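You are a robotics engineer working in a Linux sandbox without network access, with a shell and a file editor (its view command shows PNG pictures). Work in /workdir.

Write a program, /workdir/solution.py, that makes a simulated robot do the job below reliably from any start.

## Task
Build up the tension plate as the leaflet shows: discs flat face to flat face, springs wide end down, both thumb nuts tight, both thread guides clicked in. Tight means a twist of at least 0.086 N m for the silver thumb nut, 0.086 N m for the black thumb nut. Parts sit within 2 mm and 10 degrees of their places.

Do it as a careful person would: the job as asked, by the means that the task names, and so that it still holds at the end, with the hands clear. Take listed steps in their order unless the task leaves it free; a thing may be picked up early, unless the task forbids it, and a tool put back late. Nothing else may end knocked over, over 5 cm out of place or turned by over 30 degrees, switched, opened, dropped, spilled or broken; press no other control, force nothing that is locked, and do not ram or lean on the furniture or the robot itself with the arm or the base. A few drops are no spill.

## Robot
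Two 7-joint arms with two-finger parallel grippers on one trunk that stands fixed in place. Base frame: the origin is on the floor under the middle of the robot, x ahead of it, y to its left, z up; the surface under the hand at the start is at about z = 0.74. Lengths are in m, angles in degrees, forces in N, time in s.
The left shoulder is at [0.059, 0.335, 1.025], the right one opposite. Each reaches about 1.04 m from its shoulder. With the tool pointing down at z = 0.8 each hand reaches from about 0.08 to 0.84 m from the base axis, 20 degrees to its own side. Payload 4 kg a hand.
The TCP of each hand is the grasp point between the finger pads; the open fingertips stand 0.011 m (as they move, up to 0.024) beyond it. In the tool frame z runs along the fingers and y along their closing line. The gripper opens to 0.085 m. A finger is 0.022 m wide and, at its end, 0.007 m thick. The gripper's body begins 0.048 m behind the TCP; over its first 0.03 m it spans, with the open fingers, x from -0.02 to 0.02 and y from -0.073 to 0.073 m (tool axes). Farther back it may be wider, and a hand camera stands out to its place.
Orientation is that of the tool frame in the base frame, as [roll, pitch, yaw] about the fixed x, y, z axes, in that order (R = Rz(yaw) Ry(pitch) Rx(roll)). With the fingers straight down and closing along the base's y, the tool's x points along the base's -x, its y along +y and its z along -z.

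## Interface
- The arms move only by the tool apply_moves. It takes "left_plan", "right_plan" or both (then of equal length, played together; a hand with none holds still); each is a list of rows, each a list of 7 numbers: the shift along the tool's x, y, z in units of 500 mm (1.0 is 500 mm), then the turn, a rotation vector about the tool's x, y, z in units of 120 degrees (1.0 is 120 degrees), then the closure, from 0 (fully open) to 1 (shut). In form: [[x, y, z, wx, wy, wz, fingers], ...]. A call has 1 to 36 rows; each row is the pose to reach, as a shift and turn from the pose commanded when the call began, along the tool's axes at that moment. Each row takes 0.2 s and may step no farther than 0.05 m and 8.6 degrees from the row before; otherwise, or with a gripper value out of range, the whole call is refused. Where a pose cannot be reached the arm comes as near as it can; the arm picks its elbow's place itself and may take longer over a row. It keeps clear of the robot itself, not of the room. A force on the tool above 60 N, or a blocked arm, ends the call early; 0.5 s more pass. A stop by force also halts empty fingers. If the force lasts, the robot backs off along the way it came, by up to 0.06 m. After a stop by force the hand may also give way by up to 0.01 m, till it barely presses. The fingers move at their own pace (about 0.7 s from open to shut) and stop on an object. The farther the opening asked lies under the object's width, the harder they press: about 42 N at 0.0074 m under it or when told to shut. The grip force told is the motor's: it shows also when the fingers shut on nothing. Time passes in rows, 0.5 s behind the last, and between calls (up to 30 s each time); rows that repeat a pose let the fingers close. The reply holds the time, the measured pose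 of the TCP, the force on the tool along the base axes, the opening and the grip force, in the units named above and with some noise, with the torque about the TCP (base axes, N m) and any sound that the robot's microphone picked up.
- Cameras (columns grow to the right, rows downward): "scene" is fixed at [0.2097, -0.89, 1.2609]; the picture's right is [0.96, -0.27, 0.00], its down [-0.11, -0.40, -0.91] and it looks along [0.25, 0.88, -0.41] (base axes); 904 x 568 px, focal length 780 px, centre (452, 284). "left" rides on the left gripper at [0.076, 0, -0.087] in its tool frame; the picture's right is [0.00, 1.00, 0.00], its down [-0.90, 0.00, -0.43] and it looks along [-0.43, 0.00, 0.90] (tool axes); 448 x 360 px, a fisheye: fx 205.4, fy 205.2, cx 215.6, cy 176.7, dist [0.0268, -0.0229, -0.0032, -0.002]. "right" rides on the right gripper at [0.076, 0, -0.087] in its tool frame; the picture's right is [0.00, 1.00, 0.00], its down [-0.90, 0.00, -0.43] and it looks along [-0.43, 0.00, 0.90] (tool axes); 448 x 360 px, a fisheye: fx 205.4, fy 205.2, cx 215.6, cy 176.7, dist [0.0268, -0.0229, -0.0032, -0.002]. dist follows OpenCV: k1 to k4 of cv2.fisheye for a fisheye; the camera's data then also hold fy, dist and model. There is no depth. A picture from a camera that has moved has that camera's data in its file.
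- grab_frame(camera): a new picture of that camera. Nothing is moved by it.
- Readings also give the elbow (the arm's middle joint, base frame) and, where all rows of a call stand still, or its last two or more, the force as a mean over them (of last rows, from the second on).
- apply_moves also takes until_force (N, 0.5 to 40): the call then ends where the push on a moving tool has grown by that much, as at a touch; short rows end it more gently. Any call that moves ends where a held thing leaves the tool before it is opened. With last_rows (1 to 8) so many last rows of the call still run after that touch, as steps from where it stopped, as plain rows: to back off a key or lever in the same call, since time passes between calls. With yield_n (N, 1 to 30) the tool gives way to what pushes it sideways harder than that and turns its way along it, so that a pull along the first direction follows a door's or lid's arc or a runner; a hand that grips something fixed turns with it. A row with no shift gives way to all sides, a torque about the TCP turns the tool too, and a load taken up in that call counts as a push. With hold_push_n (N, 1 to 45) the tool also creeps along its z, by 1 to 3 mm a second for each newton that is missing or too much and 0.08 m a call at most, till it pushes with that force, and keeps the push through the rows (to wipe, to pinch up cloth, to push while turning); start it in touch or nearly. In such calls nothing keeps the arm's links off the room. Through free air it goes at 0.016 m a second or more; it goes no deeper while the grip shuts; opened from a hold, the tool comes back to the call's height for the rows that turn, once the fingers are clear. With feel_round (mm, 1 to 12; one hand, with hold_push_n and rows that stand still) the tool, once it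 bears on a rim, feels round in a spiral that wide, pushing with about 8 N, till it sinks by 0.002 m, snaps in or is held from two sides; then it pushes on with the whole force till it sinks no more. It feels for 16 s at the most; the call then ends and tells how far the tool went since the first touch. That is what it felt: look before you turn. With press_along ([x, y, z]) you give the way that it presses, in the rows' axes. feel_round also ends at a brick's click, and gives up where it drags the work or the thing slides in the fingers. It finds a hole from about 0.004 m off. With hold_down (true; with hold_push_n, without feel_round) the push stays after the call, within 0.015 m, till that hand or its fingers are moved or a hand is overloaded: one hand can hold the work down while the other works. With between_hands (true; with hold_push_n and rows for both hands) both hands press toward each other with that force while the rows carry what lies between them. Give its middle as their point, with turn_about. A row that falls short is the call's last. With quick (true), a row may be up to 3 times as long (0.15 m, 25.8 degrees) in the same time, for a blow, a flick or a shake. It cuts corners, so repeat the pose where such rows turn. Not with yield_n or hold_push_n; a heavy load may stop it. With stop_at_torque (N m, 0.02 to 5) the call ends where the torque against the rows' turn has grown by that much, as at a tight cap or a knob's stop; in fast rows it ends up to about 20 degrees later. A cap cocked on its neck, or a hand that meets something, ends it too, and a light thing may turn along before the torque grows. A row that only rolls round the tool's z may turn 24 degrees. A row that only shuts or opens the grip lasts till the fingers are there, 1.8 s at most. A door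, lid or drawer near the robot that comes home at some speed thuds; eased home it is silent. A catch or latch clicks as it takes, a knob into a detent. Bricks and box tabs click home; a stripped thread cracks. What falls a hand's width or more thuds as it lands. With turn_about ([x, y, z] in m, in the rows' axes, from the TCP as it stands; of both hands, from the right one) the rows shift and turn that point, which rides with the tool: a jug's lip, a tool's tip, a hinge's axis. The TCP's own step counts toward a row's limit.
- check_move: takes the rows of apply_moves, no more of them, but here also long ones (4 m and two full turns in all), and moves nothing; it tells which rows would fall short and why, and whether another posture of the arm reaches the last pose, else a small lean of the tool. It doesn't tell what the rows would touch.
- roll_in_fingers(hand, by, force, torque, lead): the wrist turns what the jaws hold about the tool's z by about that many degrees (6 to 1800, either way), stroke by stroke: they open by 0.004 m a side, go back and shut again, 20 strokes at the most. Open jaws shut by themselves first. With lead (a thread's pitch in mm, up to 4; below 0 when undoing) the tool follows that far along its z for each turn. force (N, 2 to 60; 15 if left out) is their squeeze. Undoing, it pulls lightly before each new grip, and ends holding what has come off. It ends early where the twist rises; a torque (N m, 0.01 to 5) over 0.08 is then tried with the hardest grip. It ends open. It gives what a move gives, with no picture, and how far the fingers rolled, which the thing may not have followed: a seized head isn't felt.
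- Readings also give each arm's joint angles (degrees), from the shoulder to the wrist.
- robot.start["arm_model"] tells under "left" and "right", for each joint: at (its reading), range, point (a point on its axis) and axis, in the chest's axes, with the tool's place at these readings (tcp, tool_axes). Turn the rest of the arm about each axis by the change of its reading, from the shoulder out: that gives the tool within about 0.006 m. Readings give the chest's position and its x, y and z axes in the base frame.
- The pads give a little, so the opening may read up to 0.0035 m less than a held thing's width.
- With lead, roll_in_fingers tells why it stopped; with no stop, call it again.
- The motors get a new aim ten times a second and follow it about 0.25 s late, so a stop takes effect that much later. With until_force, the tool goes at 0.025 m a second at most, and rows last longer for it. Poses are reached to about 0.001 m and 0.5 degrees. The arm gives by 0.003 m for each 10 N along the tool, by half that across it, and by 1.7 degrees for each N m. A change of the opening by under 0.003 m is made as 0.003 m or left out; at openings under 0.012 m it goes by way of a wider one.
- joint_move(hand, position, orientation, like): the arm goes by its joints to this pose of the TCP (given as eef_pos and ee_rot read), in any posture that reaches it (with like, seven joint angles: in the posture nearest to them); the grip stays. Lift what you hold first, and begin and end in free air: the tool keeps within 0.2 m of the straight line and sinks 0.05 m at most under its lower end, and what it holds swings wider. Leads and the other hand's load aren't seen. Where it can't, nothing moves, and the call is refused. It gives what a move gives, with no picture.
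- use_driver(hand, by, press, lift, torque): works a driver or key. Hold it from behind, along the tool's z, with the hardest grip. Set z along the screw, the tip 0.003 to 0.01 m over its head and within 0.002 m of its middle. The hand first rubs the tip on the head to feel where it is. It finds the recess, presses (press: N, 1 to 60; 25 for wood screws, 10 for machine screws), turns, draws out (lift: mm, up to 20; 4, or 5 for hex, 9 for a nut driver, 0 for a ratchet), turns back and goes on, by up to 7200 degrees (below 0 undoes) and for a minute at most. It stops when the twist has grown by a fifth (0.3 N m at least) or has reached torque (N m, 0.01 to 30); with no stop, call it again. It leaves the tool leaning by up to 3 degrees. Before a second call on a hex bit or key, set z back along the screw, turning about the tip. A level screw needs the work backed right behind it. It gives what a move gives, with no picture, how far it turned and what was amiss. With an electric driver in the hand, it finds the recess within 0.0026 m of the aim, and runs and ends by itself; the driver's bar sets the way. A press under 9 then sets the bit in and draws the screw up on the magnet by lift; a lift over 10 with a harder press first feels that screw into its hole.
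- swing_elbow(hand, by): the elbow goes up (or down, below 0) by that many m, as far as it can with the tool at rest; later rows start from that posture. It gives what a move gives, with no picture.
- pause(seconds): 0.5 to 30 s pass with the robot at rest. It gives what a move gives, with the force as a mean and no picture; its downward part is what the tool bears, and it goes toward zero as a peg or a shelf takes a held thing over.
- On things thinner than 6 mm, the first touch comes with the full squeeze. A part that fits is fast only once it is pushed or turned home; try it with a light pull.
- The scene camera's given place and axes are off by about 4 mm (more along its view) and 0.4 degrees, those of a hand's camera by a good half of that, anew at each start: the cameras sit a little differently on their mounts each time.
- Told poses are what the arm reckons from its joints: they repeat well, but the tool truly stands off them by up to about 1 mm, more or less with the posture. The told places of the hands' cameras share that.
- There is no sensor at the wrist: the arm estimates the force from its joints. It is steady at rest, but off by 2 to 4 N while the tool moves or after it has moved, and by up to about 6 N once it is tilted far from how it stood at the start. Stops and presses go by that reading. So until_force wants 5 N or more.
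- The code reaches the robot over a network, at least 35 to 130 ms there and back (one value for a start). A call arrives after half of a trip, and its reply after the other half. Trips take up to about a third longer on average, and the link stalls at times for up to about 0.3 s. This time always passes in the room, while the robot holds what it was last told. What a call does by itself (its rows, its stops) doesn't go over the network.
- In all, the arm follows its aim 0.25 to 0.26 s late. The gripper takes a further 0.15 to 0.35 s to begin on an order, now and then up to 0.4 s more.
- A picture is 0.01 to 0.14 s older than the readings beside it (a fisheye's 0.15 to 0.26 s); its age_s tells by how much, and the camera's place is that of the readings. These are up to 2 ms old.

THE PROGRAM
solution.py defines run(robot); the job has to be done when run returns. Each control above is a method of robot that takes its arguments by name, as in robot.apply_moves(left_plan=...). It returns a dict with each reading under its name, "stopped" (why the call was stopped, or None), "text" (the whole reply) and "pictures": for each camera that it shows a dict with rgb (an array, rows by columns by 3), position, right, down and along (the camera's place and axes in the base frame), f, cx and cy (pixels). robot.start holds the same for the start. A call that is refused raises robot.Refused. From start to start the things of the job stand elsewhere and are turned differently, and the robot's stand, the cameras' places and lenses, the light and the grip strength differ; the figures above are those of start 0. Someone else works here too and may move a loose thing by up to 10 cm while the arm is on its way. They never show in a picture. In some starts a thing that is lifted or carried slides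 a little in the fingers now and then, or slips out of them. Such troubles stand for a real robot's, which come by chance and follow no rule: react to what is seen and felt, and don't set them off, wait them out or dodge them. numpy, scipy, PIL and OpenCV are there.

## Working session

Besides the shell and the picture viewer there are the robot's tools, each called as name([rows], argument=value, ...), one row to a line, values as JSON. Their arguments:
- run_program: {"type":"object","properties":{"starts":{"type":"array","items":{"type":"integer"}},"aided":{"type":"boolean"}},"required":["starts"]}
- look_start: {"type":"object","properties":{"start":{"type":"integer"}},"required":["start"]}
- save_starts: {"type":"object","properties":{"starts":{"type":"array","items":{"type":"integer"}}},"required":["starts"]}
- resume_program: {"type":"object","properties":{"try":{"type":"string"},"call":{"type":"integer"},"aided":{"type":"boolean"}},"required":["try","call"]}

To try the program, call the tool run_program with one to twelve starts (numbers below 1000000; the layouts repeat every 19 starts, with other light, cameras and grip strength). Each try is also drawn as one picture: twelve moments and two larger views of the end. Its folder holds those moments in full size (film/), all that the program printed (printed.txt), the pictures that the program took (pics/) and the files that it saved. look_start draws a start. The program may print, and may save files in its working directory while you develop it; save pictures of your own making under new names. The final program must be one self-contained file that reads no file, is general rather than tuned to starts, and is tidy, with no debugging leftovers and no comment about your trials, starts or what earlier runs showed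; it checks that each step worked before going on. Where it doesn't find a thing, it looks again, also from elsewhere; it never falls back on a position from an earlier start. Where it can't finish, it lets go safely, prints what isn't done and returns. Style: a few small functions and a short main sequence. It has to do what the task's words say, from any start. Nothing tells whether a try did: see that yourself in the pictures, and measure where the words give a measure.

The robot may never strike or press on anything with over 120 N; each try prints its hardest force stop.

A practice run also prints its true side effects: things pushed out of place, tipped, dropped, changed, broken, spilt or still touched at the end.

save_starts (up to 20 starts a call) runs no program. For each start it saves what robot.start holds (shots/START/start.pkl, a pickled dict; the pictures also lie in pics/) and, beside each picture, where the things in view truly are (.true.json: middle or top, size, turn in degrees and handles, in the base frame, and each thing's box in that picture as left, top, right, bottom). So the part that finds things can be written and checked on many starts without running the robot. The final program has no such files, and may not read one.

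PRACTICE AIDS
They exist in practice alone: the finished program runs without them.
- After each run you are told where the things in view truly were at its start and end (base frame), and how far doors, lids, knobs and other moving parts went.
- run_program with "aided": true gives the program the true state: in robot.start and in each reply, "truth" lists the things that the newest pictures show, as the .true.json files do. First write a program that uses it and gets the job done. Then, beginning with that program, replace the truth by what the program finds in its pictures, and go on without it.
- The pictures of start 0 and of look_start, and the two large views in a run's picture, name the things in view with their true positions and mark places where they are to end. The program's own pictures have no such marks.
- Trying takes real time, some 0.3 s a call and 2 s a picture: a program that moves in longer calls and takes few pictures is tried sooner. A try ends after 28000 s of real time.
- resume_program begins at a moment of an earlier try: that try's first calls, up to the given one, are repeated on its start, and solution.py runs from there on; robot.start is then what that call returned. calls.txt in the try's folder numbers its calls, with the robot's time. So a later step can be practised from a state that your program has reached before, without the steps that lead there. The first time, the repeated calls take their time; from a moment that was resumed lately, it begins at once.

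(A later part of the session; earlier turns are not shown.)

```bash
cd /workdir; ls runs/002_start6 runs/002_start6/*/; cat runs/002_start6/calls.txt | head -8; cut -c1-400 runs/002_start6/printed.txt | head -50; python3 -c "
import cv2,numpy as np,pickle
def L(n,c='right'): return pickle.load(open('runs/002_start6/'+n+'.pkl','rb'))['pictures'][c]['rgb'][:,:,::-1]
up=lambda a,k=2:cv2.resize(a,None,fx=k,fy=k,interpolation=cv2.INTER_CUBIC)
cv2.imwrite('v/a.png',np.vstack([np.hstack([up(L(a)),up(L(b))]) for a,b in (('leaf0','leaf2'),('leaf5','leaf3'))]))
cv2.imwrite('v/b.png',np.vstack([np.hstack([up(L(a)),up(L(b))]) for a,b in (('plate2','guide'),('nut','discs'))]))
"
```

```text
runs/002_start6:
bnut.pkl
calls.txt
discs.pkl
film
film.png
guide.pkl
leaf0.pkl
leaf1.pkl
leaf2.pkl
leaf3.pkl
leaf4.pkl
leaf5.pkl
nut.pkl
pics
plate.pkl
plate2.pkl
printed.txt
sc.pkl
solution.py

runs/002_start6/film/:
00_0s.png
01_6s.png
02_6s.png
03_12s.png
04_12s.png
05_18s.png
06_18s.png
07_24s.png
08_24s.png
09_27s.png
10_27s.png
11_27s.png

runs/002_start6/pics/:
000_left.json
000_left.png
000_right.json
000_right.png
000_scene.json
000_scene.png
003_right.json
003_right.png
006_right.json
006_right.png
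008_right.json
008_right.png
010_right.json
010_right.png
013_right.json
013_right.png
015_right.json
015_right.png
017_right.json
017_right.png
019_right.json
019_right.png
023_right.json
023_right.png
025_right.json
025_right.png
028_right.json
028_right.png
030_right.json
030_right.png
032_scene.json
032_scene.png
1 1.9 s apply_moves
2 4.5 s apply_moves
3 4.6 s grab_frame
4 6.0 s apply_moves
5 6.2 s grab_frame
6 8.6 s apply_moves
7 8.7 s grab_frame
8 10.1 s apply_moves
['Refused', 'start']
[{"name": "white felt washer", "centre": [0.493, 0.313, 0.762], "size": [0.015, 0.015, 0.005], "yaw": 103.0, "tilt": 0, "foot_top_z": [0.76, 0.765]}, {"name": "small tension disc", "centre": [0.506, 0.258, 0.759], "size": [0.023, 0.022, 0.004], "yaw": 103.0, "tilt": 180, "foot_top_z": [0.757, 0.762]}, {"name": "small tension disc", "centre": [0.519, 0.204, 0.762], "size": [0.023, 0.022, 0.004], "y
go left [0.4  0.35 1.05] [0.4002, 0.35, 1.0496] [-179.9, 0.0, -180.0] None [] 1.9 0.92
time: 1.9
left_eef_pos: [0.4002, 0.35, 1.0496]
left_ee_rot: [-179.9, 0.0, -180.0]
left_force: [-0.3, -0.9, 1.2]
left_wrist_torque: [-0.14, -0.33, -0.18]
left_width: 0.0853
left_grip_force: 0.0
left_joint angles: [-47.0, 9.4, -50.1, 99.2, 7.3, 74.8, 175.3]
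left_elbow: [0.0981, 0.3819, 1.441]
right_eef_pos: [0.4282, -0.1677, 1.1067]
right_ee_rot: [180.0, 0.0, 180.0]
right_force: [0.1, 0.3, 0.3]
right_wrist_torque: [-0.03, 0.05, 0.02]
right_width: 0.0853
right_grip_force: 0.1
right_joint angles: [-9.8, 17.3, -46.7, 80.3, 12.5, 87.6, 144.0]
right_elbow: [0.178, -0.358, 1.428]
left joints allow a turn about the tool's z of: [0.0, -350.0]
chest position: [0.0, -0.0, 1.0248]
chest axes: [[1.0, 0.0, 0.0], [0.0, 1.0, 0.0], [0.0, 0.0, 1.0]]
dict_keys(['stopped', 'text', 'time', 'left_eef_pos', 'left_ee_rot', 'left_force', 'left_wrist_torque', 'left_width', 'left_grip_force', 'left_joint angles', 'left_elbow', 'right_eef_pos', 'right_ee_rot', 'right_force', 'right_wrist_torque', 'right_width', 'right_grip_force', 'right_joint angles', 'right_elbow', "left joints allow a turn about the tool's z of", 'chest position', 'chest axes', 'tru
go right [ 0.5  -0.03  0.95] [0.5001, -0.0307, 0.9508] [180.0, 0.0, 180.0] None [] 4.5 1.35
plate None 0.7
taken dict_keys(['stopped', 'text', 'taken', 'truth', 'pictures'])
[{"name": "white felt washer", "centre": [0.493, 0.313, 0.762], "size": [0.015, 0.015, 0.005], "yaw": 103.0, "tilt": 0, "foot_top_z": [0.76, 0.765]}, {"name": "small tension disc", "centre": [0.506, 0.258, 0.759], "size": [0.023, 0.022, 0.004], "yaw": 103.0, "tilt": 180, "foot_top_z": [0.757, 0.762]}, {"name": "small tension disc", "centre": [0.519, 0.204, 0.762], "size": [0.023, 0.022, 0.004], "y
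go right [ 0.54 -0.03  0.87] [0.5397, -0.0292, 0.8701] [180.0, 0.0, 180.0] None [] 6.0 0.68
plate2 None 0.76
[{"name": "white felt washer", "centre": [0.493, 0.313, 0.762], "size": [0.015, 0.015, 0.005], "yaw": 103.0, "tilt": 0, "foot_top_z": [0.76, 0.765]}, {"name": "small tension disc", "centre": [0.506, 0.258, 0.759], "size": [0.023, 0.022, 0.004], "yaw": 103.0, "tilt": 180, "foot_top_z": [0.757, 0.762]}, {"name": "small tension disc", "centre": [0.519, 0.204, 0.762], "size": [0.023, 0.022, 0.004], "y
go right [0.6  0.06 0.95] [0.6006, 0.0595, 0.9494] [180.0, 35.1, -179.8] None [] 8.6 1.06
leaf0 None 0.6
go right [ 0.6  -0.03  0.95] [0.5993, -0.0304, 0.9493] [-179.9, 35.1, 179.9] None [] 10.1 0.84
leaf1 None 0.61
go right [ 0.6  -0.13  0.95] [0.6004, -0.1307, 0.9508] [179.9, 34.8, 179.9] None [] 11.6 0.73
leaf2 None 0.74
go right [ 0.6  -0.13  0.89] [0.5994, -0.1293, 0.889] [-180.0, 34.8, 179.9] None [] 13.0 0.57
leaf3 None 0.62
go right [ 0.6  -0.03  0.89] [0.5995, -0.0293, 0.8895] [-180.0, 35.2, 179.9] None [] 14.5 0.75
leaf4 None 0.63
go right [0.6  0.06 0.89] [0.5998, 0.0597, 0.8905] [-179.9, 35.1, -179.7] None [] 15.9 0.6
leaf5 None 0.62
go right [ 0.45 -0.03  0.95] [0.4503, -0.0297, 0.9509] [179.9, 0.2, -180.0] None [] 17.8 1.29
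go right [ 0.4   -0.016  0.8  ] [0.3997, -0.0166, 0.7996] [-180.0, -0.5, 180.0] None [] 19.5 1.07
guide None 0.57
go right [0.413 0.097 0.8  ] [0.4124, 0.0976, 0.8003] [-179.8, 0.0, 179.9] None [] 20.9 0.65
nut None 0.59
go right [ 0.42  -0.288  0.82 ] [0.4212, -0.2878, 0.8193] [179.9, 0.2, 180.0] None [] 24.4 1.4
bnut None 0.77
```

View /workdir/v/a.png

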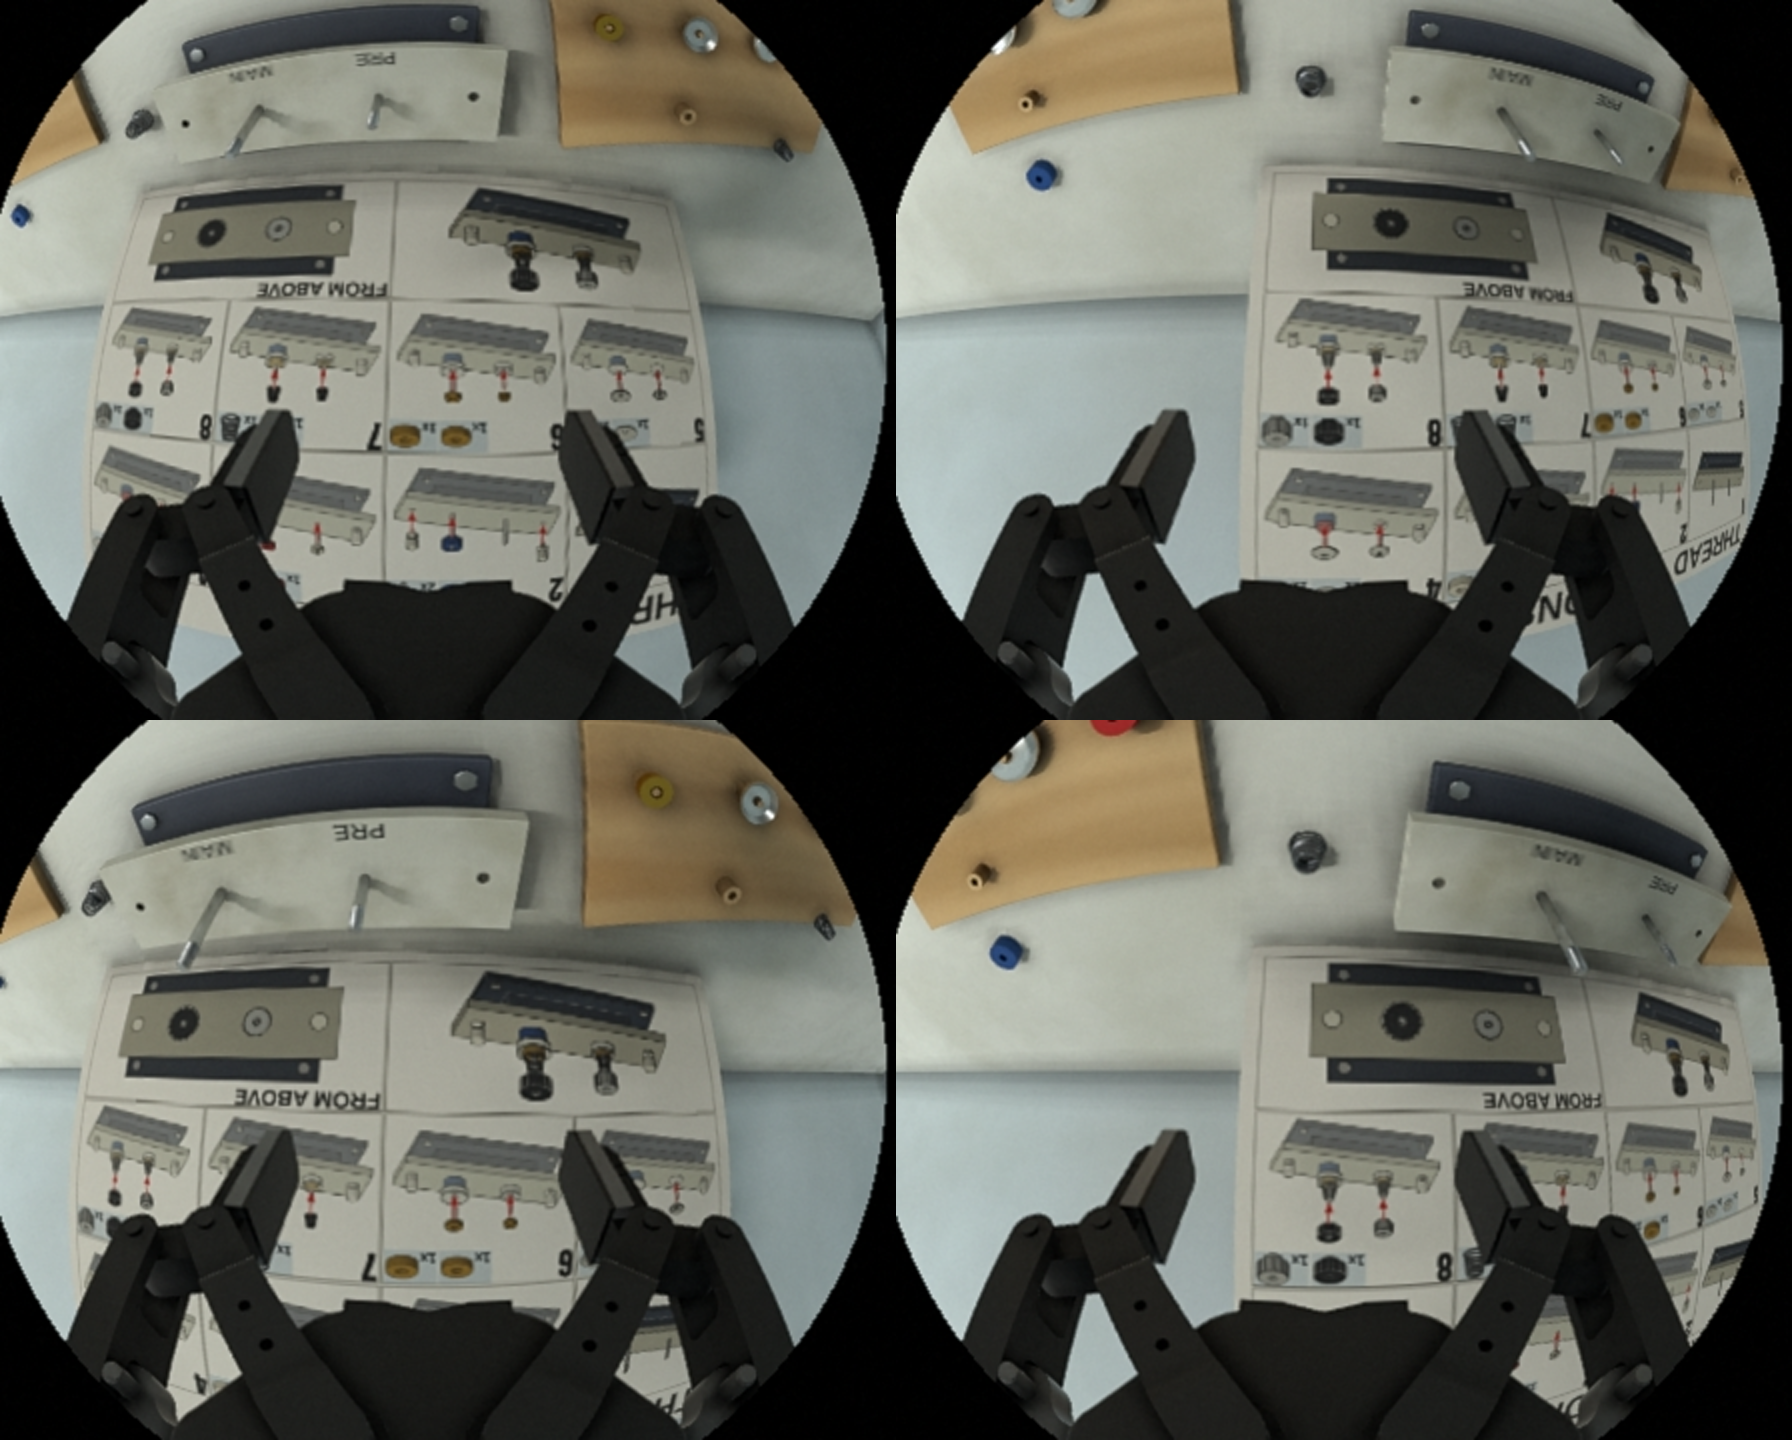

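View /workdir/v/b.png

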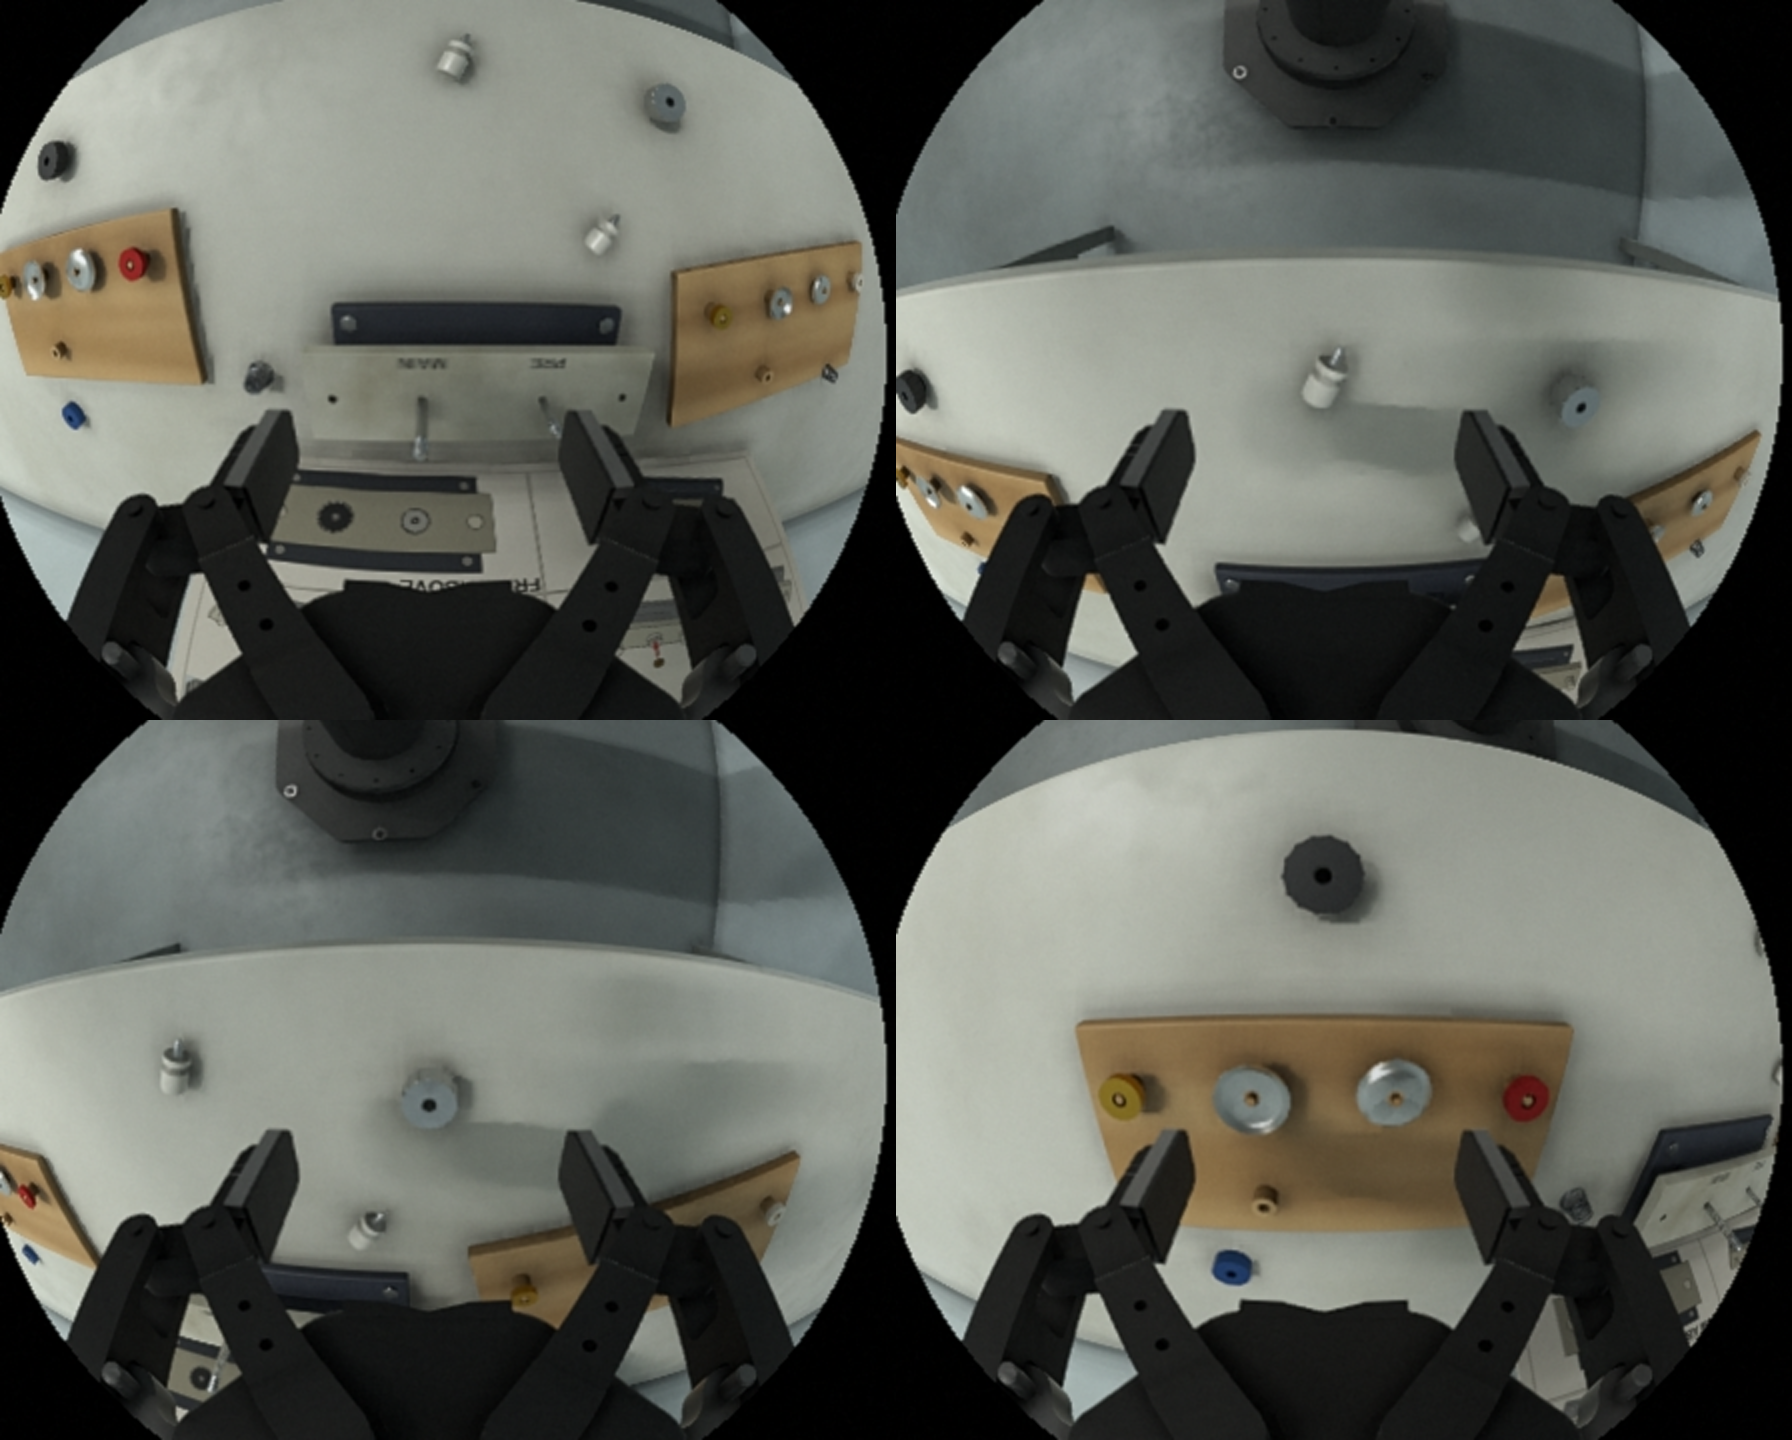

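```bash
cd /workdir; cat > solution.py <<'E'
import numpy as np, time, json, pickle
from scipy.spatial.transform import Rotation as Rot
def pose(r,h): return np.array(r[h+'_eef_pos']), Rot.from_euler('xyz',r[h+'_ee_rot'],degrees=True).as_matrix()
DOWN=np.diag([-1.,1,-1])
def Rz(a): return Rot.from_euler('z',a,degrees=True).as_matrix()
def Ry(a): return Rot.from_euler('y',a,degrees=True).as_matrix()
def Rx(a): return Rot.from_euler('x',a,degrees=True).as_matrix()
S={}
def go(robot,h,p,R,g=0,extra=0,**kw):
    p0,R0=S[h]
    d=R0.T@(np.array(p)-p0); w=Rot.from_matrix(R0.T@R).as_rotvec(degrees=True)
    n=int(max(1,np.ceil(np.linalg.norm(d)/0.04),np.ceil(np.linalg.norm(w)/8)))
    rows=[list(d*k/n/0.5)+list(w*k/n/120)+[g] for k in range(1,n+1)]
    rows+=[rows[-1]]*extra
    r=robot.apply_moves(**{h+'_plan':rows},**kw); S['r']=r; S[h]=(np.array(p),R)
    pm,Rm=pose(r,h)
    print('go',h,np.round(p,4),'err',np.round((pm-p)*1000,1),np.round(Rot.from_matrix(Rm@R.T).as_rotvec(degrees=True),1),r['stopped'],r[h+'_force'],r[h+'_width'],r['time'])
    return r
def run(robot):
    S['r']=robot.start
    for h in ('left','right'): S[h]=pose(robot.start,h)
    r=go(robot,'left',[0.40,0.35,1.05],DOWN)
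    shots={}
    def shot(h,name):
        robot.pause(seconds=0.5)
        r=robot.grab_frame(camera=h)
        shots[name]=dict(r['pictures'][h],tcp=pose(S['r'],h))
    go(robot,'right',[0.50,-0.03,0.88],DOWN)
    for i in range(3): go(robot,'right',[0.50,-0.03,0.88],DOWN)
    for i in range(1,5): go(robot,'right',[0.50+0.0003*i,-0.03,0.88],DOWN)
    for i in range(1,5): go(robot,'right',[0.5012,-0.03-0.0003*i,0.88],DOWN)
    for i in range(1,5): go(robot,'right',[0.5012,-0.0312,0.88-0.005*i],DOWN)
    for i in range(3): 
        r=robot.pause(seconds=1); print(r['right_eef_pos'],r['right_ee_rot'])
    CAM=np.array([0.076,0,-0.087])
    def camat(c,R,name,g=0):
        go(robot,'right',np.array(c)-R@CAM,R,g); shot('right',name)
    for k,(x,y,yaw,tilt) in enumerate([(0.56,-0.03,0,0),(0.56,0.03,0,0),(0.56,-0.09,0,0),(0.52,-0.02,50,0),(0.52,-0.02,-50,0),(0.54,-0.02,90,0),(0.54,-0.02,-90,0),(0.55,-0.02,0,-25),(0.5,-0.02,0,20)]):
        go(robot,'right',[x,y,0.875],Rz(yaw)@Ry(tilt)@DOWN); shot('right',f'plate{k}')
    go(robot,'right',[0.5,-0.02,0.92],DOWN)
    camat([0.44,-0.03,0.89],Ry(-60)@DOWN,'side0')
    camat([0.48,-0.03,0.82],Ry(-70)@DOWN,'side1')
    camat([0.48,0.02,0.82],Ry(-70)@DOWN,'side2')
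    camat([0.48,-0.138,0.80],Ry(-70)@DOWN,'side3')
    camat([0.53,-0.138,0.785],Ry(-70)@DOWN,'spring')
    camat([0.40,-0.138,0.85],Ry(-70)@DOWN,'x')
    camat([0.37,0.097,0.85],Ry(-70)@DOWN,'x')
    camat([0.36,0.097,0.785],Ry(-70)@DOWN,'nut')
    camat([0.36,0.02,0.785],Ry(-70)@DOWN,'guide')
    camat([0.40,-0.016,0.80],Ry(-60)@DOWN,'guide2')
    camat([0.44,-0.26,0.85],Ry(-70)@DOWN,'x')
    camat([0.44,-0.288,0.81],Ry(-70)@DOWN,'discs')
    camat([0.44,-0.204,0.79],Ry(-70)@DOWN,'felt')
    camat([0.36,-0.20,0.85],Ry(-70)@DOWN,'x')
    camat([0.36,-0.288,0.785],Ry(-70)@DOWN,'bnut')
    camat([0.40,-0.1,0.95],Ry(-70)@DOWN,'x')
    camat([0.55,-0.125,0.93],Ry(-30)@DOWN,'x')
    go(robot,'right',[0.66,-0.125,0.97],Ry(-45)@DOWN); shot('right','leaf4')
    go(robot,'right',[0.64,0.11,0.93],Ry(-45)@DOWN); shot('right','leaf5')
    go(robot,'right',[0.45,-0.1,0.93],DOWN)
    for g in (0,0.25,0.5,0.7,0.8,0.9,1.0):
        go(robot,'right',[0.45,-0.1,0.93],DOWN,g,extra=3); shot('right',f'g{g}')
    pickle.dump(shots,open('shots.pkl','wb'))
E
```

```text
(no output)
```

run_program(starts=[6])

```text
start 6: the program ran to its end; ended at 140 s after 127 calls; force stops 0; side effects: none; picture: runs/003_start6/film.png
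truly, at the start (base frame, m): white felt washer middle [0.493, 0.313, 0.762], turned 103.0 degrees; small tension disc middle [0.506, 0.258, 0.759], turned 103.0 degrees; small tension disc middle [0.519, 0.204, 0.762], turned 103.0 degrees; small spring seat middle [0.532, 0.149, 0.762], turned 103.0 degrees; blue spacer barrel middle [0.627, -0.344, 0.745], turned -112.0 degrees; red felt washer middle [0.499, -0.204, 0.762], turned 90.0 degrees; large tension disc middle [0.499, -0.26, 0.759], turned 90.0 degrees; large tension disc middle [0.499, -0.316, 0.762], turned 90.0 degrees; large spring seat middle [0.499, -0.372, 0.762], turned 90.0 degrees; large beehive spring middle [0.582, -0.138, 0.749], turned -155.0 degrees; silver thumb nut middle [0.413, 0.097, 0.748], turned -166.0 degrees; thread guide middle [0.491, 0.067, 0.747], turned -35.0 degrees; black thumb nut middle [0.417, -0.288, 0.748], turned -23.0 degrees; thread guide middle [0.4, -0.016, 0.747], turned -24.0 degrees; peg board middle [0.542, 0.238, 0.752], turned -77.0 degrees; peg board middle [0.529, -0.288, 0.752], turned -90.0 degrees
truly, at the end (base frame, m): white felt washer middle [0.493, 0.313, 0.762], turned 103.0 degrees; small tension disc middle [0.506, 0.258, 0.759], turned 103.0 degrees; small tension disc middle [0.519, 0.204, 0.762], turned 103.0 degrees; small spring seat middle [0.532, 0.149, 0.762], turned 103.0 degrees; small beehive spring middle [0.579, 0.316, 0.757], turned 138.0 degrees; blue spacer barrel middle [0.627, -0.344, 0.745], turned -112.0 degrees; red felt washer middle [0.499, -0.204, 0.762], turned 90.0 degrees; large tension disc middle [0.499, -0.26, 0.759], turned 90.0 degrees; large tension disc middle [0.499, -0.316, 0.762], turned 90.0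 degrees; large spring seat middle [0.499, -0.372, 0.762], turned 90.0 degrees; large beehive spring middle [0.582, -0.138, 0.749], turned -155.0 degrees; silver thumb nut middle [0.413, 0.097, 0.748], turned -166.0 degrees; thread guide middle [0.491, 0.067, 0.747], turned -35.0 degrees; black thumb nut middle [0.417, -0.288, 0.748], turned -23.0 degrees; thread guide middle [0.4, -0.016, 0.747], turned -24.0 degrees; leaflet middle [0.715, 0.037, 0.887], turned -93.0 degrees
-0.138   0.8267] err [-39.9 -22.5  -0.8] [ -0.2  -0.2 -16.4] None [-3.9, -2.3, 1.4] 0.0853 72.7
go right [ 0.5077 -0.138   0.8917] err [-34.8  14.3   0.2] [  0.   -0.2 -16.1] None [-2.2, -1.1, 0.6] 0.0853 75.4
go right [0.4777 0.097  0.8917] err [33.5 11.8  0. ] [ -0.   -0.1 -16.3] None [-2.6, -1.4, 2.3] 0.0853 79.3
go right [0.4677 0.097  0.8267] err [33.8 14.9 -0.3] [ -0.   -0.3 -16.3] None [-2.8, -0.5, 2.2] 0.0853 81.6
go right [0.4677 0.02   0.8267] err [11.8 19.6 -0.9] [ -0.1  -0.1 -16.3] None [-3.8, -1.4, 1.4] 0.0853 84.7
go right [ 0.5133 -0.016   0.8223] err [-0.7  7.5  0.2] [  0.2  -0.1 -16.4] None [-3.6, -1.5, -0.3] 0.0853 87.2
go right [ 0.5477 -0.26    0.8917] err [-66.3  31.9  -7.6] [ -0.1   1.1 -16.9] None [-2.6, 0.0, 2.7] 0.0853 92.1
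go right [ 0.5477 -0.288   0.8517] err [-66.5  58.   29.4] [ -0.1   1.1 -16.8] None [-2.3, 0.1, 2.3] 0.0853 94.2
go right [ 0.5477 -0.204   0.8317] err [-42.4  55.5  29. ] [ -0.1   0.9 -17. ] None [-2.7, -1.9, 0.5] 0.0853 96.7
go right [ 0.4677 -0.2     0.8917] err [-36.5  77.3  30.2] [ -0.    1.1 -16.7] None [-2.0, 0.0, 0.8] 0.0853 99.2
go right [ 0.4677 -0.288   0.8267] err [-60.2  92.1  37.2] [ -0.3   1.1 -17.2] None [-3.2, -0.1, 1.4] 0.0853 102.5
go right [ 0.5077 -0.1     0.9917] err [-4.  71.9 36.3] [ -0.4   1.3 -17.4] None [-5.4, -1.8, 0.0] 0.0853 105.8
go right [ 0.6593 -0.125   0.8927] err [-19.4  29.2  33.4] [  0.2   0.9 -17.3] None [-2.5, 0.6, 1.4] 0.0853 109.0
go right [ 0.66  -0.125  0.97 ] err [-18.2  28.4  33.3] [  0.    1.  -17.1] None [-0.8, -0.7, 1.0] 0.0853 111.3
go right [0.64 0.11 0.93] err [50.6 24.2 32.7] [ -0.1   1.  -17.1] None [-4.2, -2.0, 0.9] 0.0853 114.6
go right [ 0.45 -0.1   0.93] err [-2.3 88.6 37.4] [ -0.2   0.6 -17.1] None [-1.7, 1.8, -0.5] 0.0853 118.1
go right [ 0.45 -0.1   0.93] err [-2.1 88.9 36.9] [ -0.3   0.9 -17.1] None [-1.5, 1.6, -0.4] 0.0853 119.6
go right [ 0.45 -0.1   0.93] err [-2.1 88.9 37. ] [ -0.3   0.9 -17.1] None [-1.6, 1.6, -0.5] 0.0644 123.0
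go right [ 0.45 -0.1   0.93] err [-2.1 88.9 37. ] [ -0.3   0.9 -17.1] None [-1.5, 1.6, -0.6] 0.0425 126.5
go right [ 0.45 -0.1   0.93] err [-2.1 88.9 37. ] [ -0.3   0.9 -17.1] None [-1.6, 1.7, -0.4] 0.0252 129.6
go right [ 0.45 -0.1   0.93] err [-2.1 88.9 37. ] [ -0.3   0.9 -17.1] None [-1.5, 1.7, -0.4] 0.0173 132.7
go right [ 0.45 -0.1   0.93] err [-2.1 88.9 37. ] [ -0.3   0.9 -17.1] None [-1.3, 1.6, -0.5] 0.0083 135.8
go right [ 0.45 -0.1   0.93] err [-2.1 88.9 37. ] [ -0.3   0.9 -17.1] None [-1.5, 1.5, -0.4] 0.0 138.8
```

```bash
cd /workdir; cut -c1-200 runs/003_start6/printed.txt | head -36; python3 -c "
import cv2,numpy as np,pickle
S=pickle.load(open('runs/003_start6/shots.pkl','rb'))
up=lambda a,k=2:cv2.resize(a[:,:,::-1],None,fx=k,fy=k,interpolation=cv2.INTER_CUBIC)
L=lambda n:up(S[n]['rgb'][:260,40:400][::-1,::-1],2.5)
cv2.imwrite('v/a.png',np.vstack([np.hstack([L(a),L(b)]) for a,b in (('side1','side2'),('spring','nut'),('guide','guide2'))]))
"
```

```text
go left [0.4  0.35 1.05] err [-0.1  0.3 -0.1] [-0.1 -0.   0. ] None [-0.4, 0.0, 0.7] 0.0853 1.9
go right [ 0.5  -0.03  0.88] err [ 0.1  0.1 -0.7] [-0.1  0.2  0. ] None [-2.4, -1.6, 0.8] 0.0853 3.9
go right [ 0.5  -0.03  0.88] err [-0.2 -0.2  0.2] [0. 0. 0.] None [-3.5, -1.6, 1.2] 0.0853 4.8
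go right [ 0.5  -0.03  0.88] err [-0.2 -0.2  0.2] [0. 0. 0.] None [-3.4, -1.6, 1.4] 0.0853 5.7
go right [ 0.5  -0.03  0.88] err [-0.2 -0.2  0.2] [0. 0. 0.] None [-3.3, -1.8, 1.4] 0.0853 6.5
go right [ 0.5003 -0.03    0.88  ] err [-0.5 -0.2  0.2] [0. 0. 0.] None [-3.4, -1.6, 1.2] 0.0853 7.3
go right [ 0.5006 -0.03    0.88  ] err [ 0.4 -0.3 -0.1] [0. 0. 0.] None [-3.3, -1.7, 0.4] 0.0853 8.2
go right [ 0.5009 -0.03    0.88  ] err [ 0.  -0.3 -0.2] [0. 0. 0.] None [-3.4, -1.6, 0.4] 0.0853 9.0
go right [ 0.5012 -0.03    0.88  ] err [-0.3 -0.3 -0.1] [0. 0. 0.] None [-3.4, -1.5, 0.4] 0.0853 9.8
go right [ 0.5012 -0.0303  0.88  ] err [-0.3  0.  -0.1] [0. 0. 0.] None [-3.4, -1.8, 0.5] 0.0853 10.7
go right [ 0.5012 -0.0306  0.88  ] err [-0.3  0.3 -0.1] [0. 0. 0.] None [-3.4, -1.7, 0.4] 0.0853 11.5
go right [ 0.5012 -0.0309  0.88  ] err [-0.3 -0.2  0.1] [0. 0. 0.] None [-3.4, -0.7, -0.4] 0.0853 12.4
go right [ 0.5012 -0.0312  0.88  ] err [-0.2  0.1  0.1] [0. 0. 0.] None [-3.3, -0.7, -0.4] 0.0853 13.2
go right [ 0.5012 -0.0312  0.875 ] err [-0.3  0.2 -0.7] [0. 0. 0.] None [-3.4, -0.3, 2.0] 0.0853 14.0
go right [ 0.5012 -0.0312  0.87  ] err [-0.4 -0.5  0.1] [0. 0. 0.] None [-2.2, 0.0, 1.3] 0.0853 14.9
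go right [ 0.5012 -0.0312  0.865 ] err [ 0.  -0.3 -0.3] [0. 0. 0.] None [-2.2, 0.0, 2.5] 0.0853 15.7
go right [ 0.5012 -0.0312  0.86  ] err [ 0.4 -0.2  0.3] [0. 0. 0.] None [-2.5, -0.3, 1.5] 0.0853 16.6
[0.5016, -0.0315, 0.8605] [180.0, 0.0, -180.0]
[0.5015, -0.0315, 0.8605] [180.0, 0.0, -180.0]
[0.5016, -0.0314, 0.8605] [180.0, 0.0, -180.0]
go right [ 0.56  -0.03   0.875] err [-0.6 -0.3 -0.9] [ 0.   0.2 -0. ] None [-2.2, 2.0, 1.1] 0.0853 22.5
go right [0.56  0.03  0.875] err [0.2 0.4 0. ] [-0.1  0.  -0.1] None [-2.0, 1.2, 0.6] 0.0853 24.9
go right [ 0.56  -0.09   0.875] err [-0.3  0.3 -0.2] [-0.  0. -0.] None [-0.6, -1.2, 0.9] 0.0853 28.1
go right [ 0.52  -0.02   0.875] err [ 0.   0.  -0.1] [ 0.2  0.1 -0.1] None [-0.5, 1.3, 0.9] 0.0853 32.2
go right [ 0.52  -0.02   0.875] err [0.4 0.2 0. ] [0.  0.1 0.1] None [-1.9, 2.4, 1.0] 0.0853 36.7
go right [ 0.54  -0.02   0.875] err [-2.5  0.1 -0.5] [ -0.   -0.1 -16.4] None [-0.4, -0.7, 0.1] 0.0853 42.7
go right [ 0.54  -0.02   0.875] err [-2.5 -0.4 -0.2] [  0.    0.1 -16.3] None [-2.1, 0.1, -1.0] 0.0853 49.4
go right [ 0.55  -0.02   0.875] err [-2.5 -3.7 -0.2] [  0.    0.2 -16.3] None [-2.0, 1.5, 0.5] 0.0853 53.7
go right [ 0.5   -0.02   0.875] err [-1.2 10.7  0. ] [  0.2  -0.  -16.3] None [-2.2, 1.3, 0.4] 0.0853 57.2
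go right [ 0.5  -0.02  0.92] err [-1.6 11.1 -0.3] [  0.1  -0.  -16.4] None [-2.1, 1.1, 0.0] 0.0853 59.7
go right [ 0.5533 -0.03    0.9123] err [-6.2 -3.7  0.2] [ -0.    0.  -16.4] None [-3.2, -0.6, 1.6] 0.0853 62.1
go right [ 0.5877 -0.03    0.8617] err [ -7.2 -12.8   0.3] [ -0.   -0.2 -16.4] None [-2.8, -1.8, 0.3] 0.0853 64.5
go right [0.5877 0.02   0.8617] err [  6.6 -15.5  -0.9] [ -0.2  -0.1 -16.5] None [-3.4, -2.6, 1.7] 0.0853 66.8
go right [ 0.5877 -0.138   0.8417] err [-37.2  -8.3  -0.5] [ -0.   -0.1 -16.3] None [-4.3, -0.6, 1.1] 0.0853 70.3
go right [ 0.6377 -0.138   0.8267] err [-39.9 -22.5  -0.8] [ -0.2  -0.2 -16.4] None [-3.9, -2.3, 1.4] 0.0853 72.7
go right [ 0.5077 -0.138   0.8917] err [-34.8  14.3   0.2] [  0.   -0.2 -16.1] None [-2.2, -1.1, 0.6] 0.0853 75.4
```

View /workdir/v/a.png

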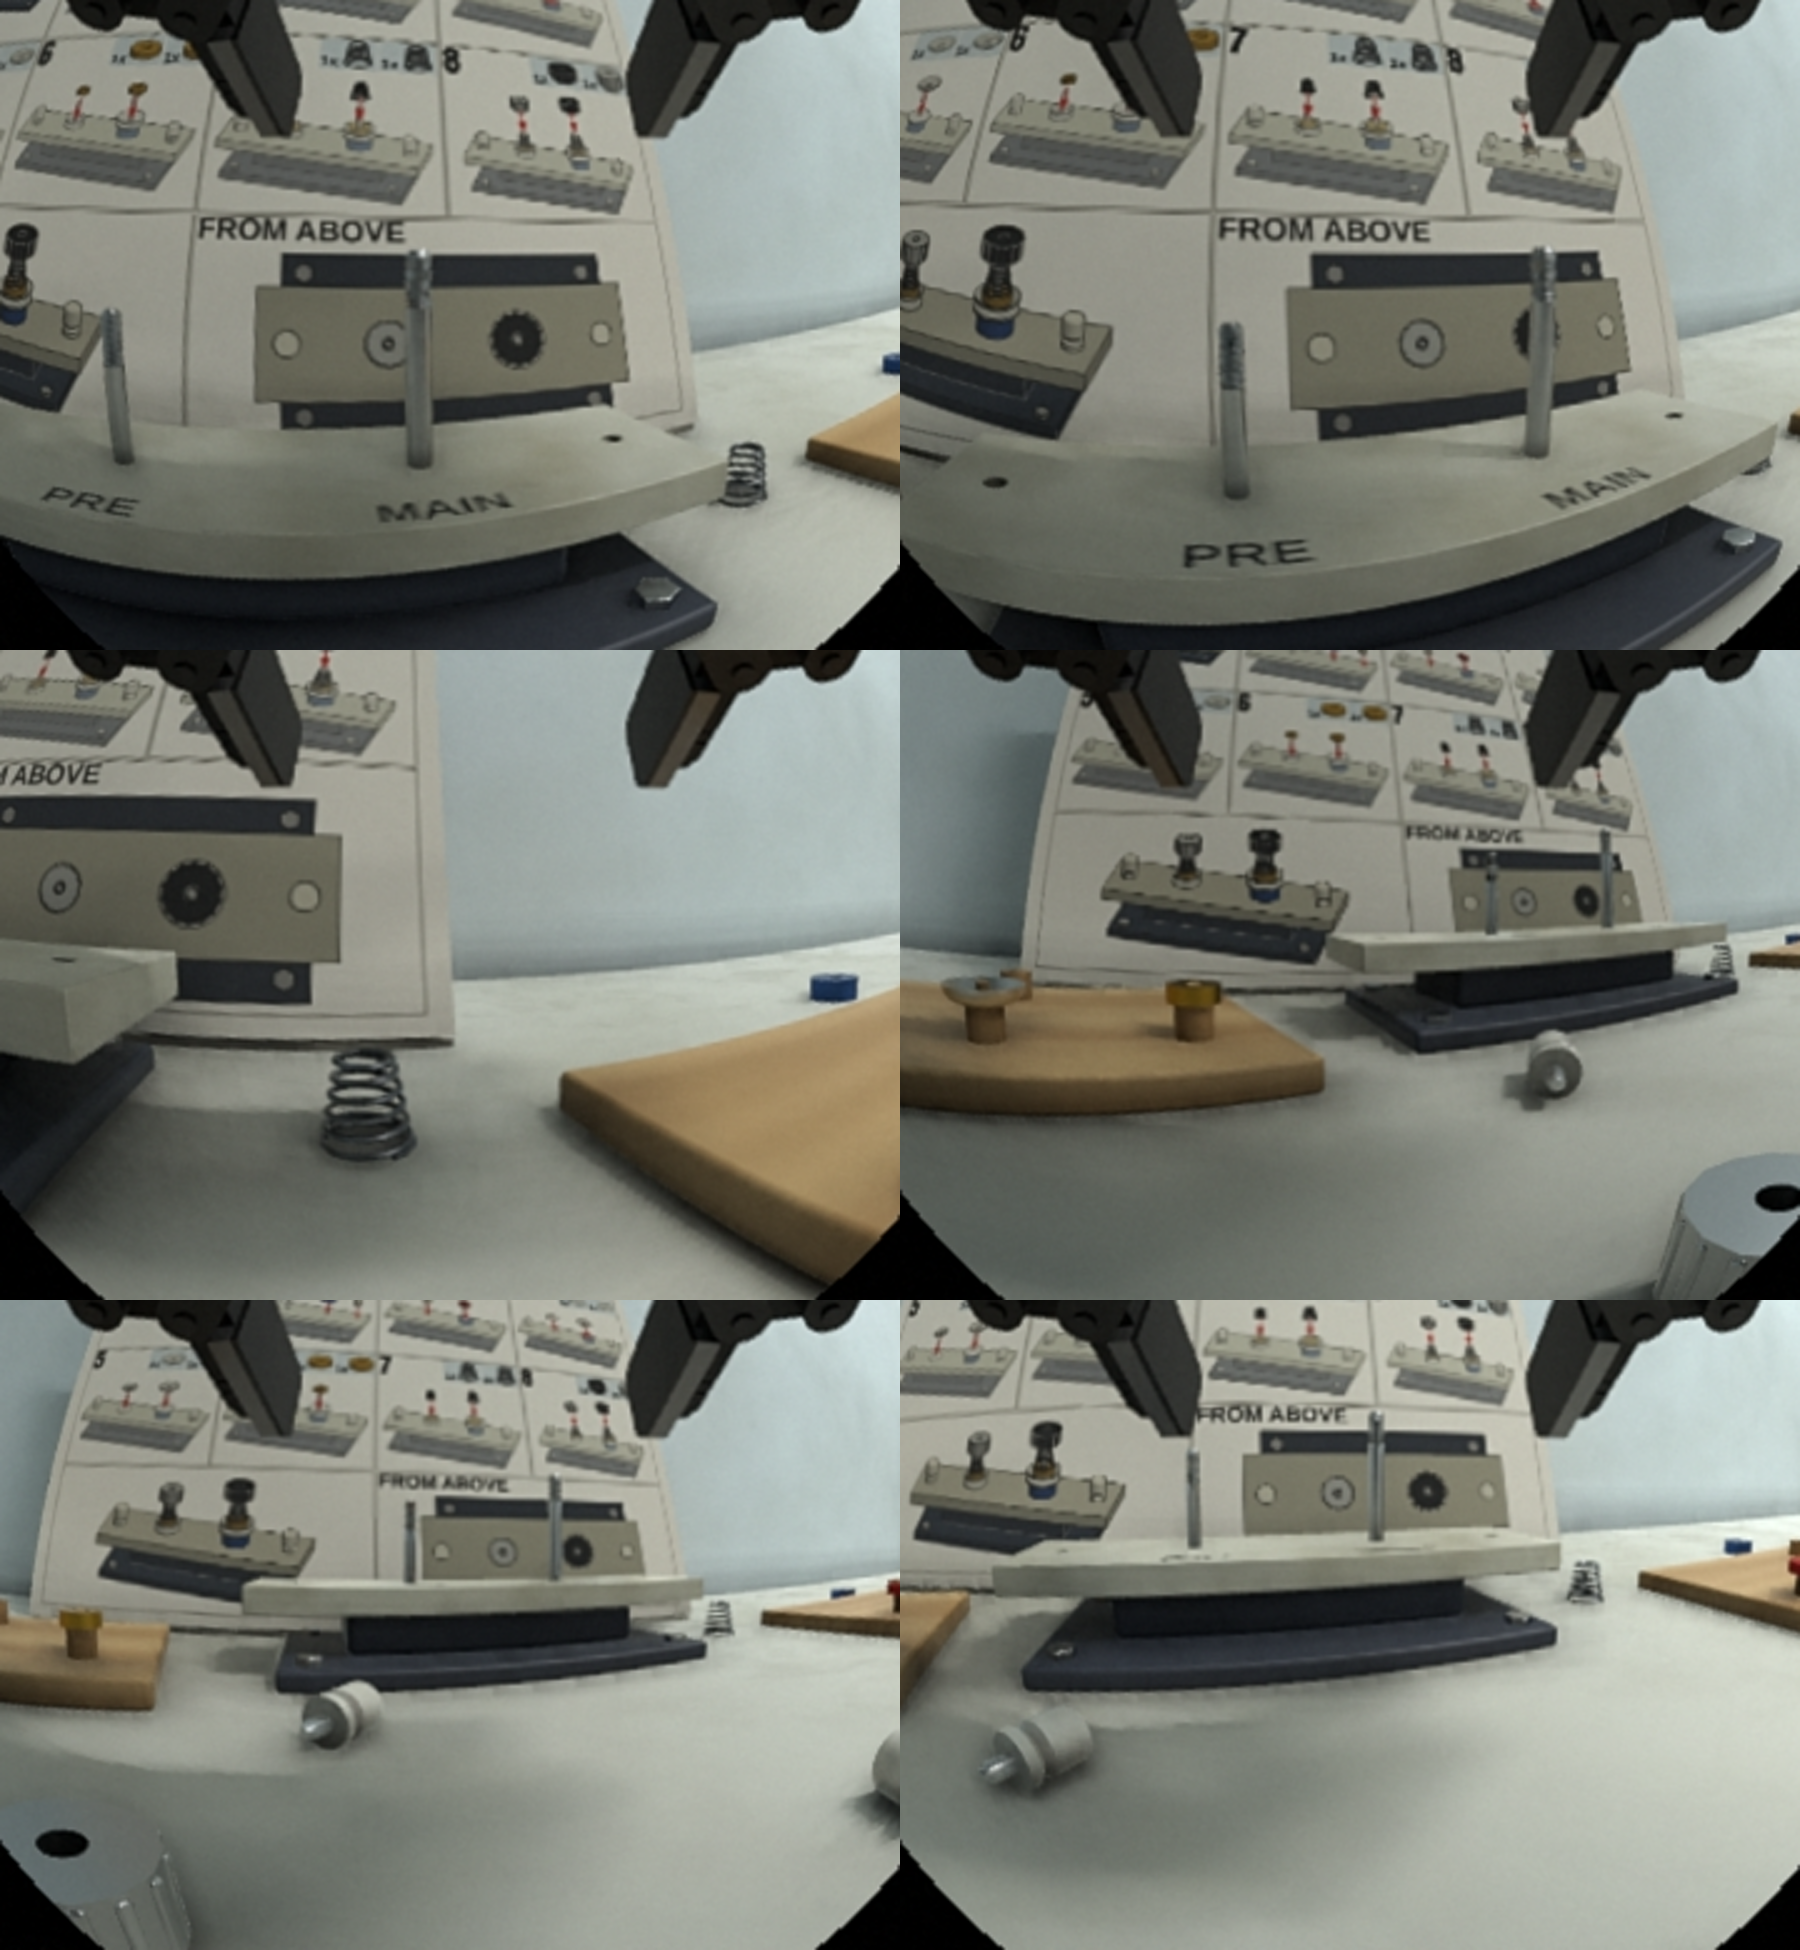

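```bash
cd /workdir; cat > solution.py <<'E'
import numpy as np, time, json, pickle
from scipy.spatial.transform import Rotation as Rot
def pose(r,h): return np.array(r[h+'_eef_pos']), Rot.from_euler('xyz',r[h+'_ee_rot'],degrees=True).as_matrix()
DOWN=np.diag([-1.,1,-1])
def Rz(a): return Rot.from_euler('z',a,degrees=True).as_matrix()
S={}
def go(robot,T):
    D={}
    for h,(p,R) in T.items():
        p0,R0=pose(S['r'],h)
        D[h]=R0.T@(np.array(p)-p0), Rot.from_matrix(R0.T@R).as_rotvec(degrees=True)
    n=int(max(max(1,np.ceil(np.linalg.norm(d)/0.045),np.ceil(np.linalg.norm(w)/8)) for d,w in D.values()))
    r=robot.apply_moves(**{h+'_plan':[list(d*k/n/0.5)+list(w*k/n/120)+[0] for k in list(range(1,n+1))+[n,n]] for h,(d,w) in D.items()}); S['r']=r
    for h,(p,R) in T.items():
        pm,Rm=pose(r,h)
        print('go',h,np.round(p,4),'err',np.round((pm-p)*1000,1),np.round(Rot.from_matrix(Rm@R.T).as_rotvec(degrees=True),1),r['stopped'],r[h+'_joint angles'])
def run(robot):
    S['r']=robot.start
    shots=[]; truth={}
    def shot(h):
        r=robot.grab_frame(camera=h)
        shots.append(dict(r['pictures'][h],tcp=pose(S['r'],h),hand=h))
        for t in r['truth']: truth[t['name'],tuple(t['centre'])]=t
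    for x,yl,yr in ((0.40,0.38,-0.08),(0.40,0.18,-0.28),(0.40,0.02,-0.44),(0.52,0.02,-0.44),(0.52,0.18,-0.28),(0.52,0.38,-0.08)):
        go(robot,dict(left=([x,yl,0.90 if x<.5 else 0.96],Rz(15)@DOWN),right=([x,yr,0.90 if x<.5 else 0.96],Rz(-15)@DOWN)))
        shot('left');shot('right')
    pickle.dump((shots,list(truth.values())),open('shots.pkl','wb'))
E
cat > vis.py <<'E'
import numpy as np, cv2, pickle, glob
def axes(c): return np.array([c['right'],c['down'],c['along']],float)
def project(c,P):
    q=(np.asarray(P,float)-c['position'])@axes(c).T
    if 'dist' not in c: return q[...,:2]/q[...,2:]*c['f']+[c['cx'],c['cy']]
    r=np.hypot(q[...,0],q[...,1])+1e-12; t=np.arctan2(r,q[...,2]); k=c['dist']; t2=t*t
    d=t*(1+t2*(k[0]+t2*(k[1]+t2*(k[2]+t2*k[3]))))/r
    d=np.where(t>1.3,1e3,d)
    return np.stack([c['cx']+c['f']*d*q[...,0],c['cy']+c['fy']*d*q[...,1]],-1)
def ray(c,uv):
    uv=np.asarray(uv,float); x=(uv[...,0]-c['cx'])/c['f']; y=(uv[...,1]-c['cy'])/c['fy']; d=np.hypot(x,y)+1e-12; t=d.copy(); k=c['dist']
    for _ in range(12):
        t2=t*t; t=d/(1+t2*(k[0]+t2*(k[1]+t2*(k[2]+t2*k[3]))))
    return np.stack([np.sin(t)*x/d,np.sin(t)*y/d,np.cos(t)],-1)@axes(c)
def onplane(c,uv,z):
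    d=ray(c,uv); return c['position']+d*((z-c['position'][2])/d[...,2])[...,None]
def ortho(c,x0,x1,y0,y1,z,res):
    xs=np.arange(x1,x0,-res); ys=np.arange(y1,y0,-res)
    X,Y=np.meshgrid(xs,ys,indexing='ij'); uv=project(c,np.stack([X,Y,X*0+z],-1)).astype(np.float32)
    return cv2.remap(c['rgb'],uv[...,0],uv[...,1],cv2.INTER_CUBIC),uv
E
```

```text
(no output)
```

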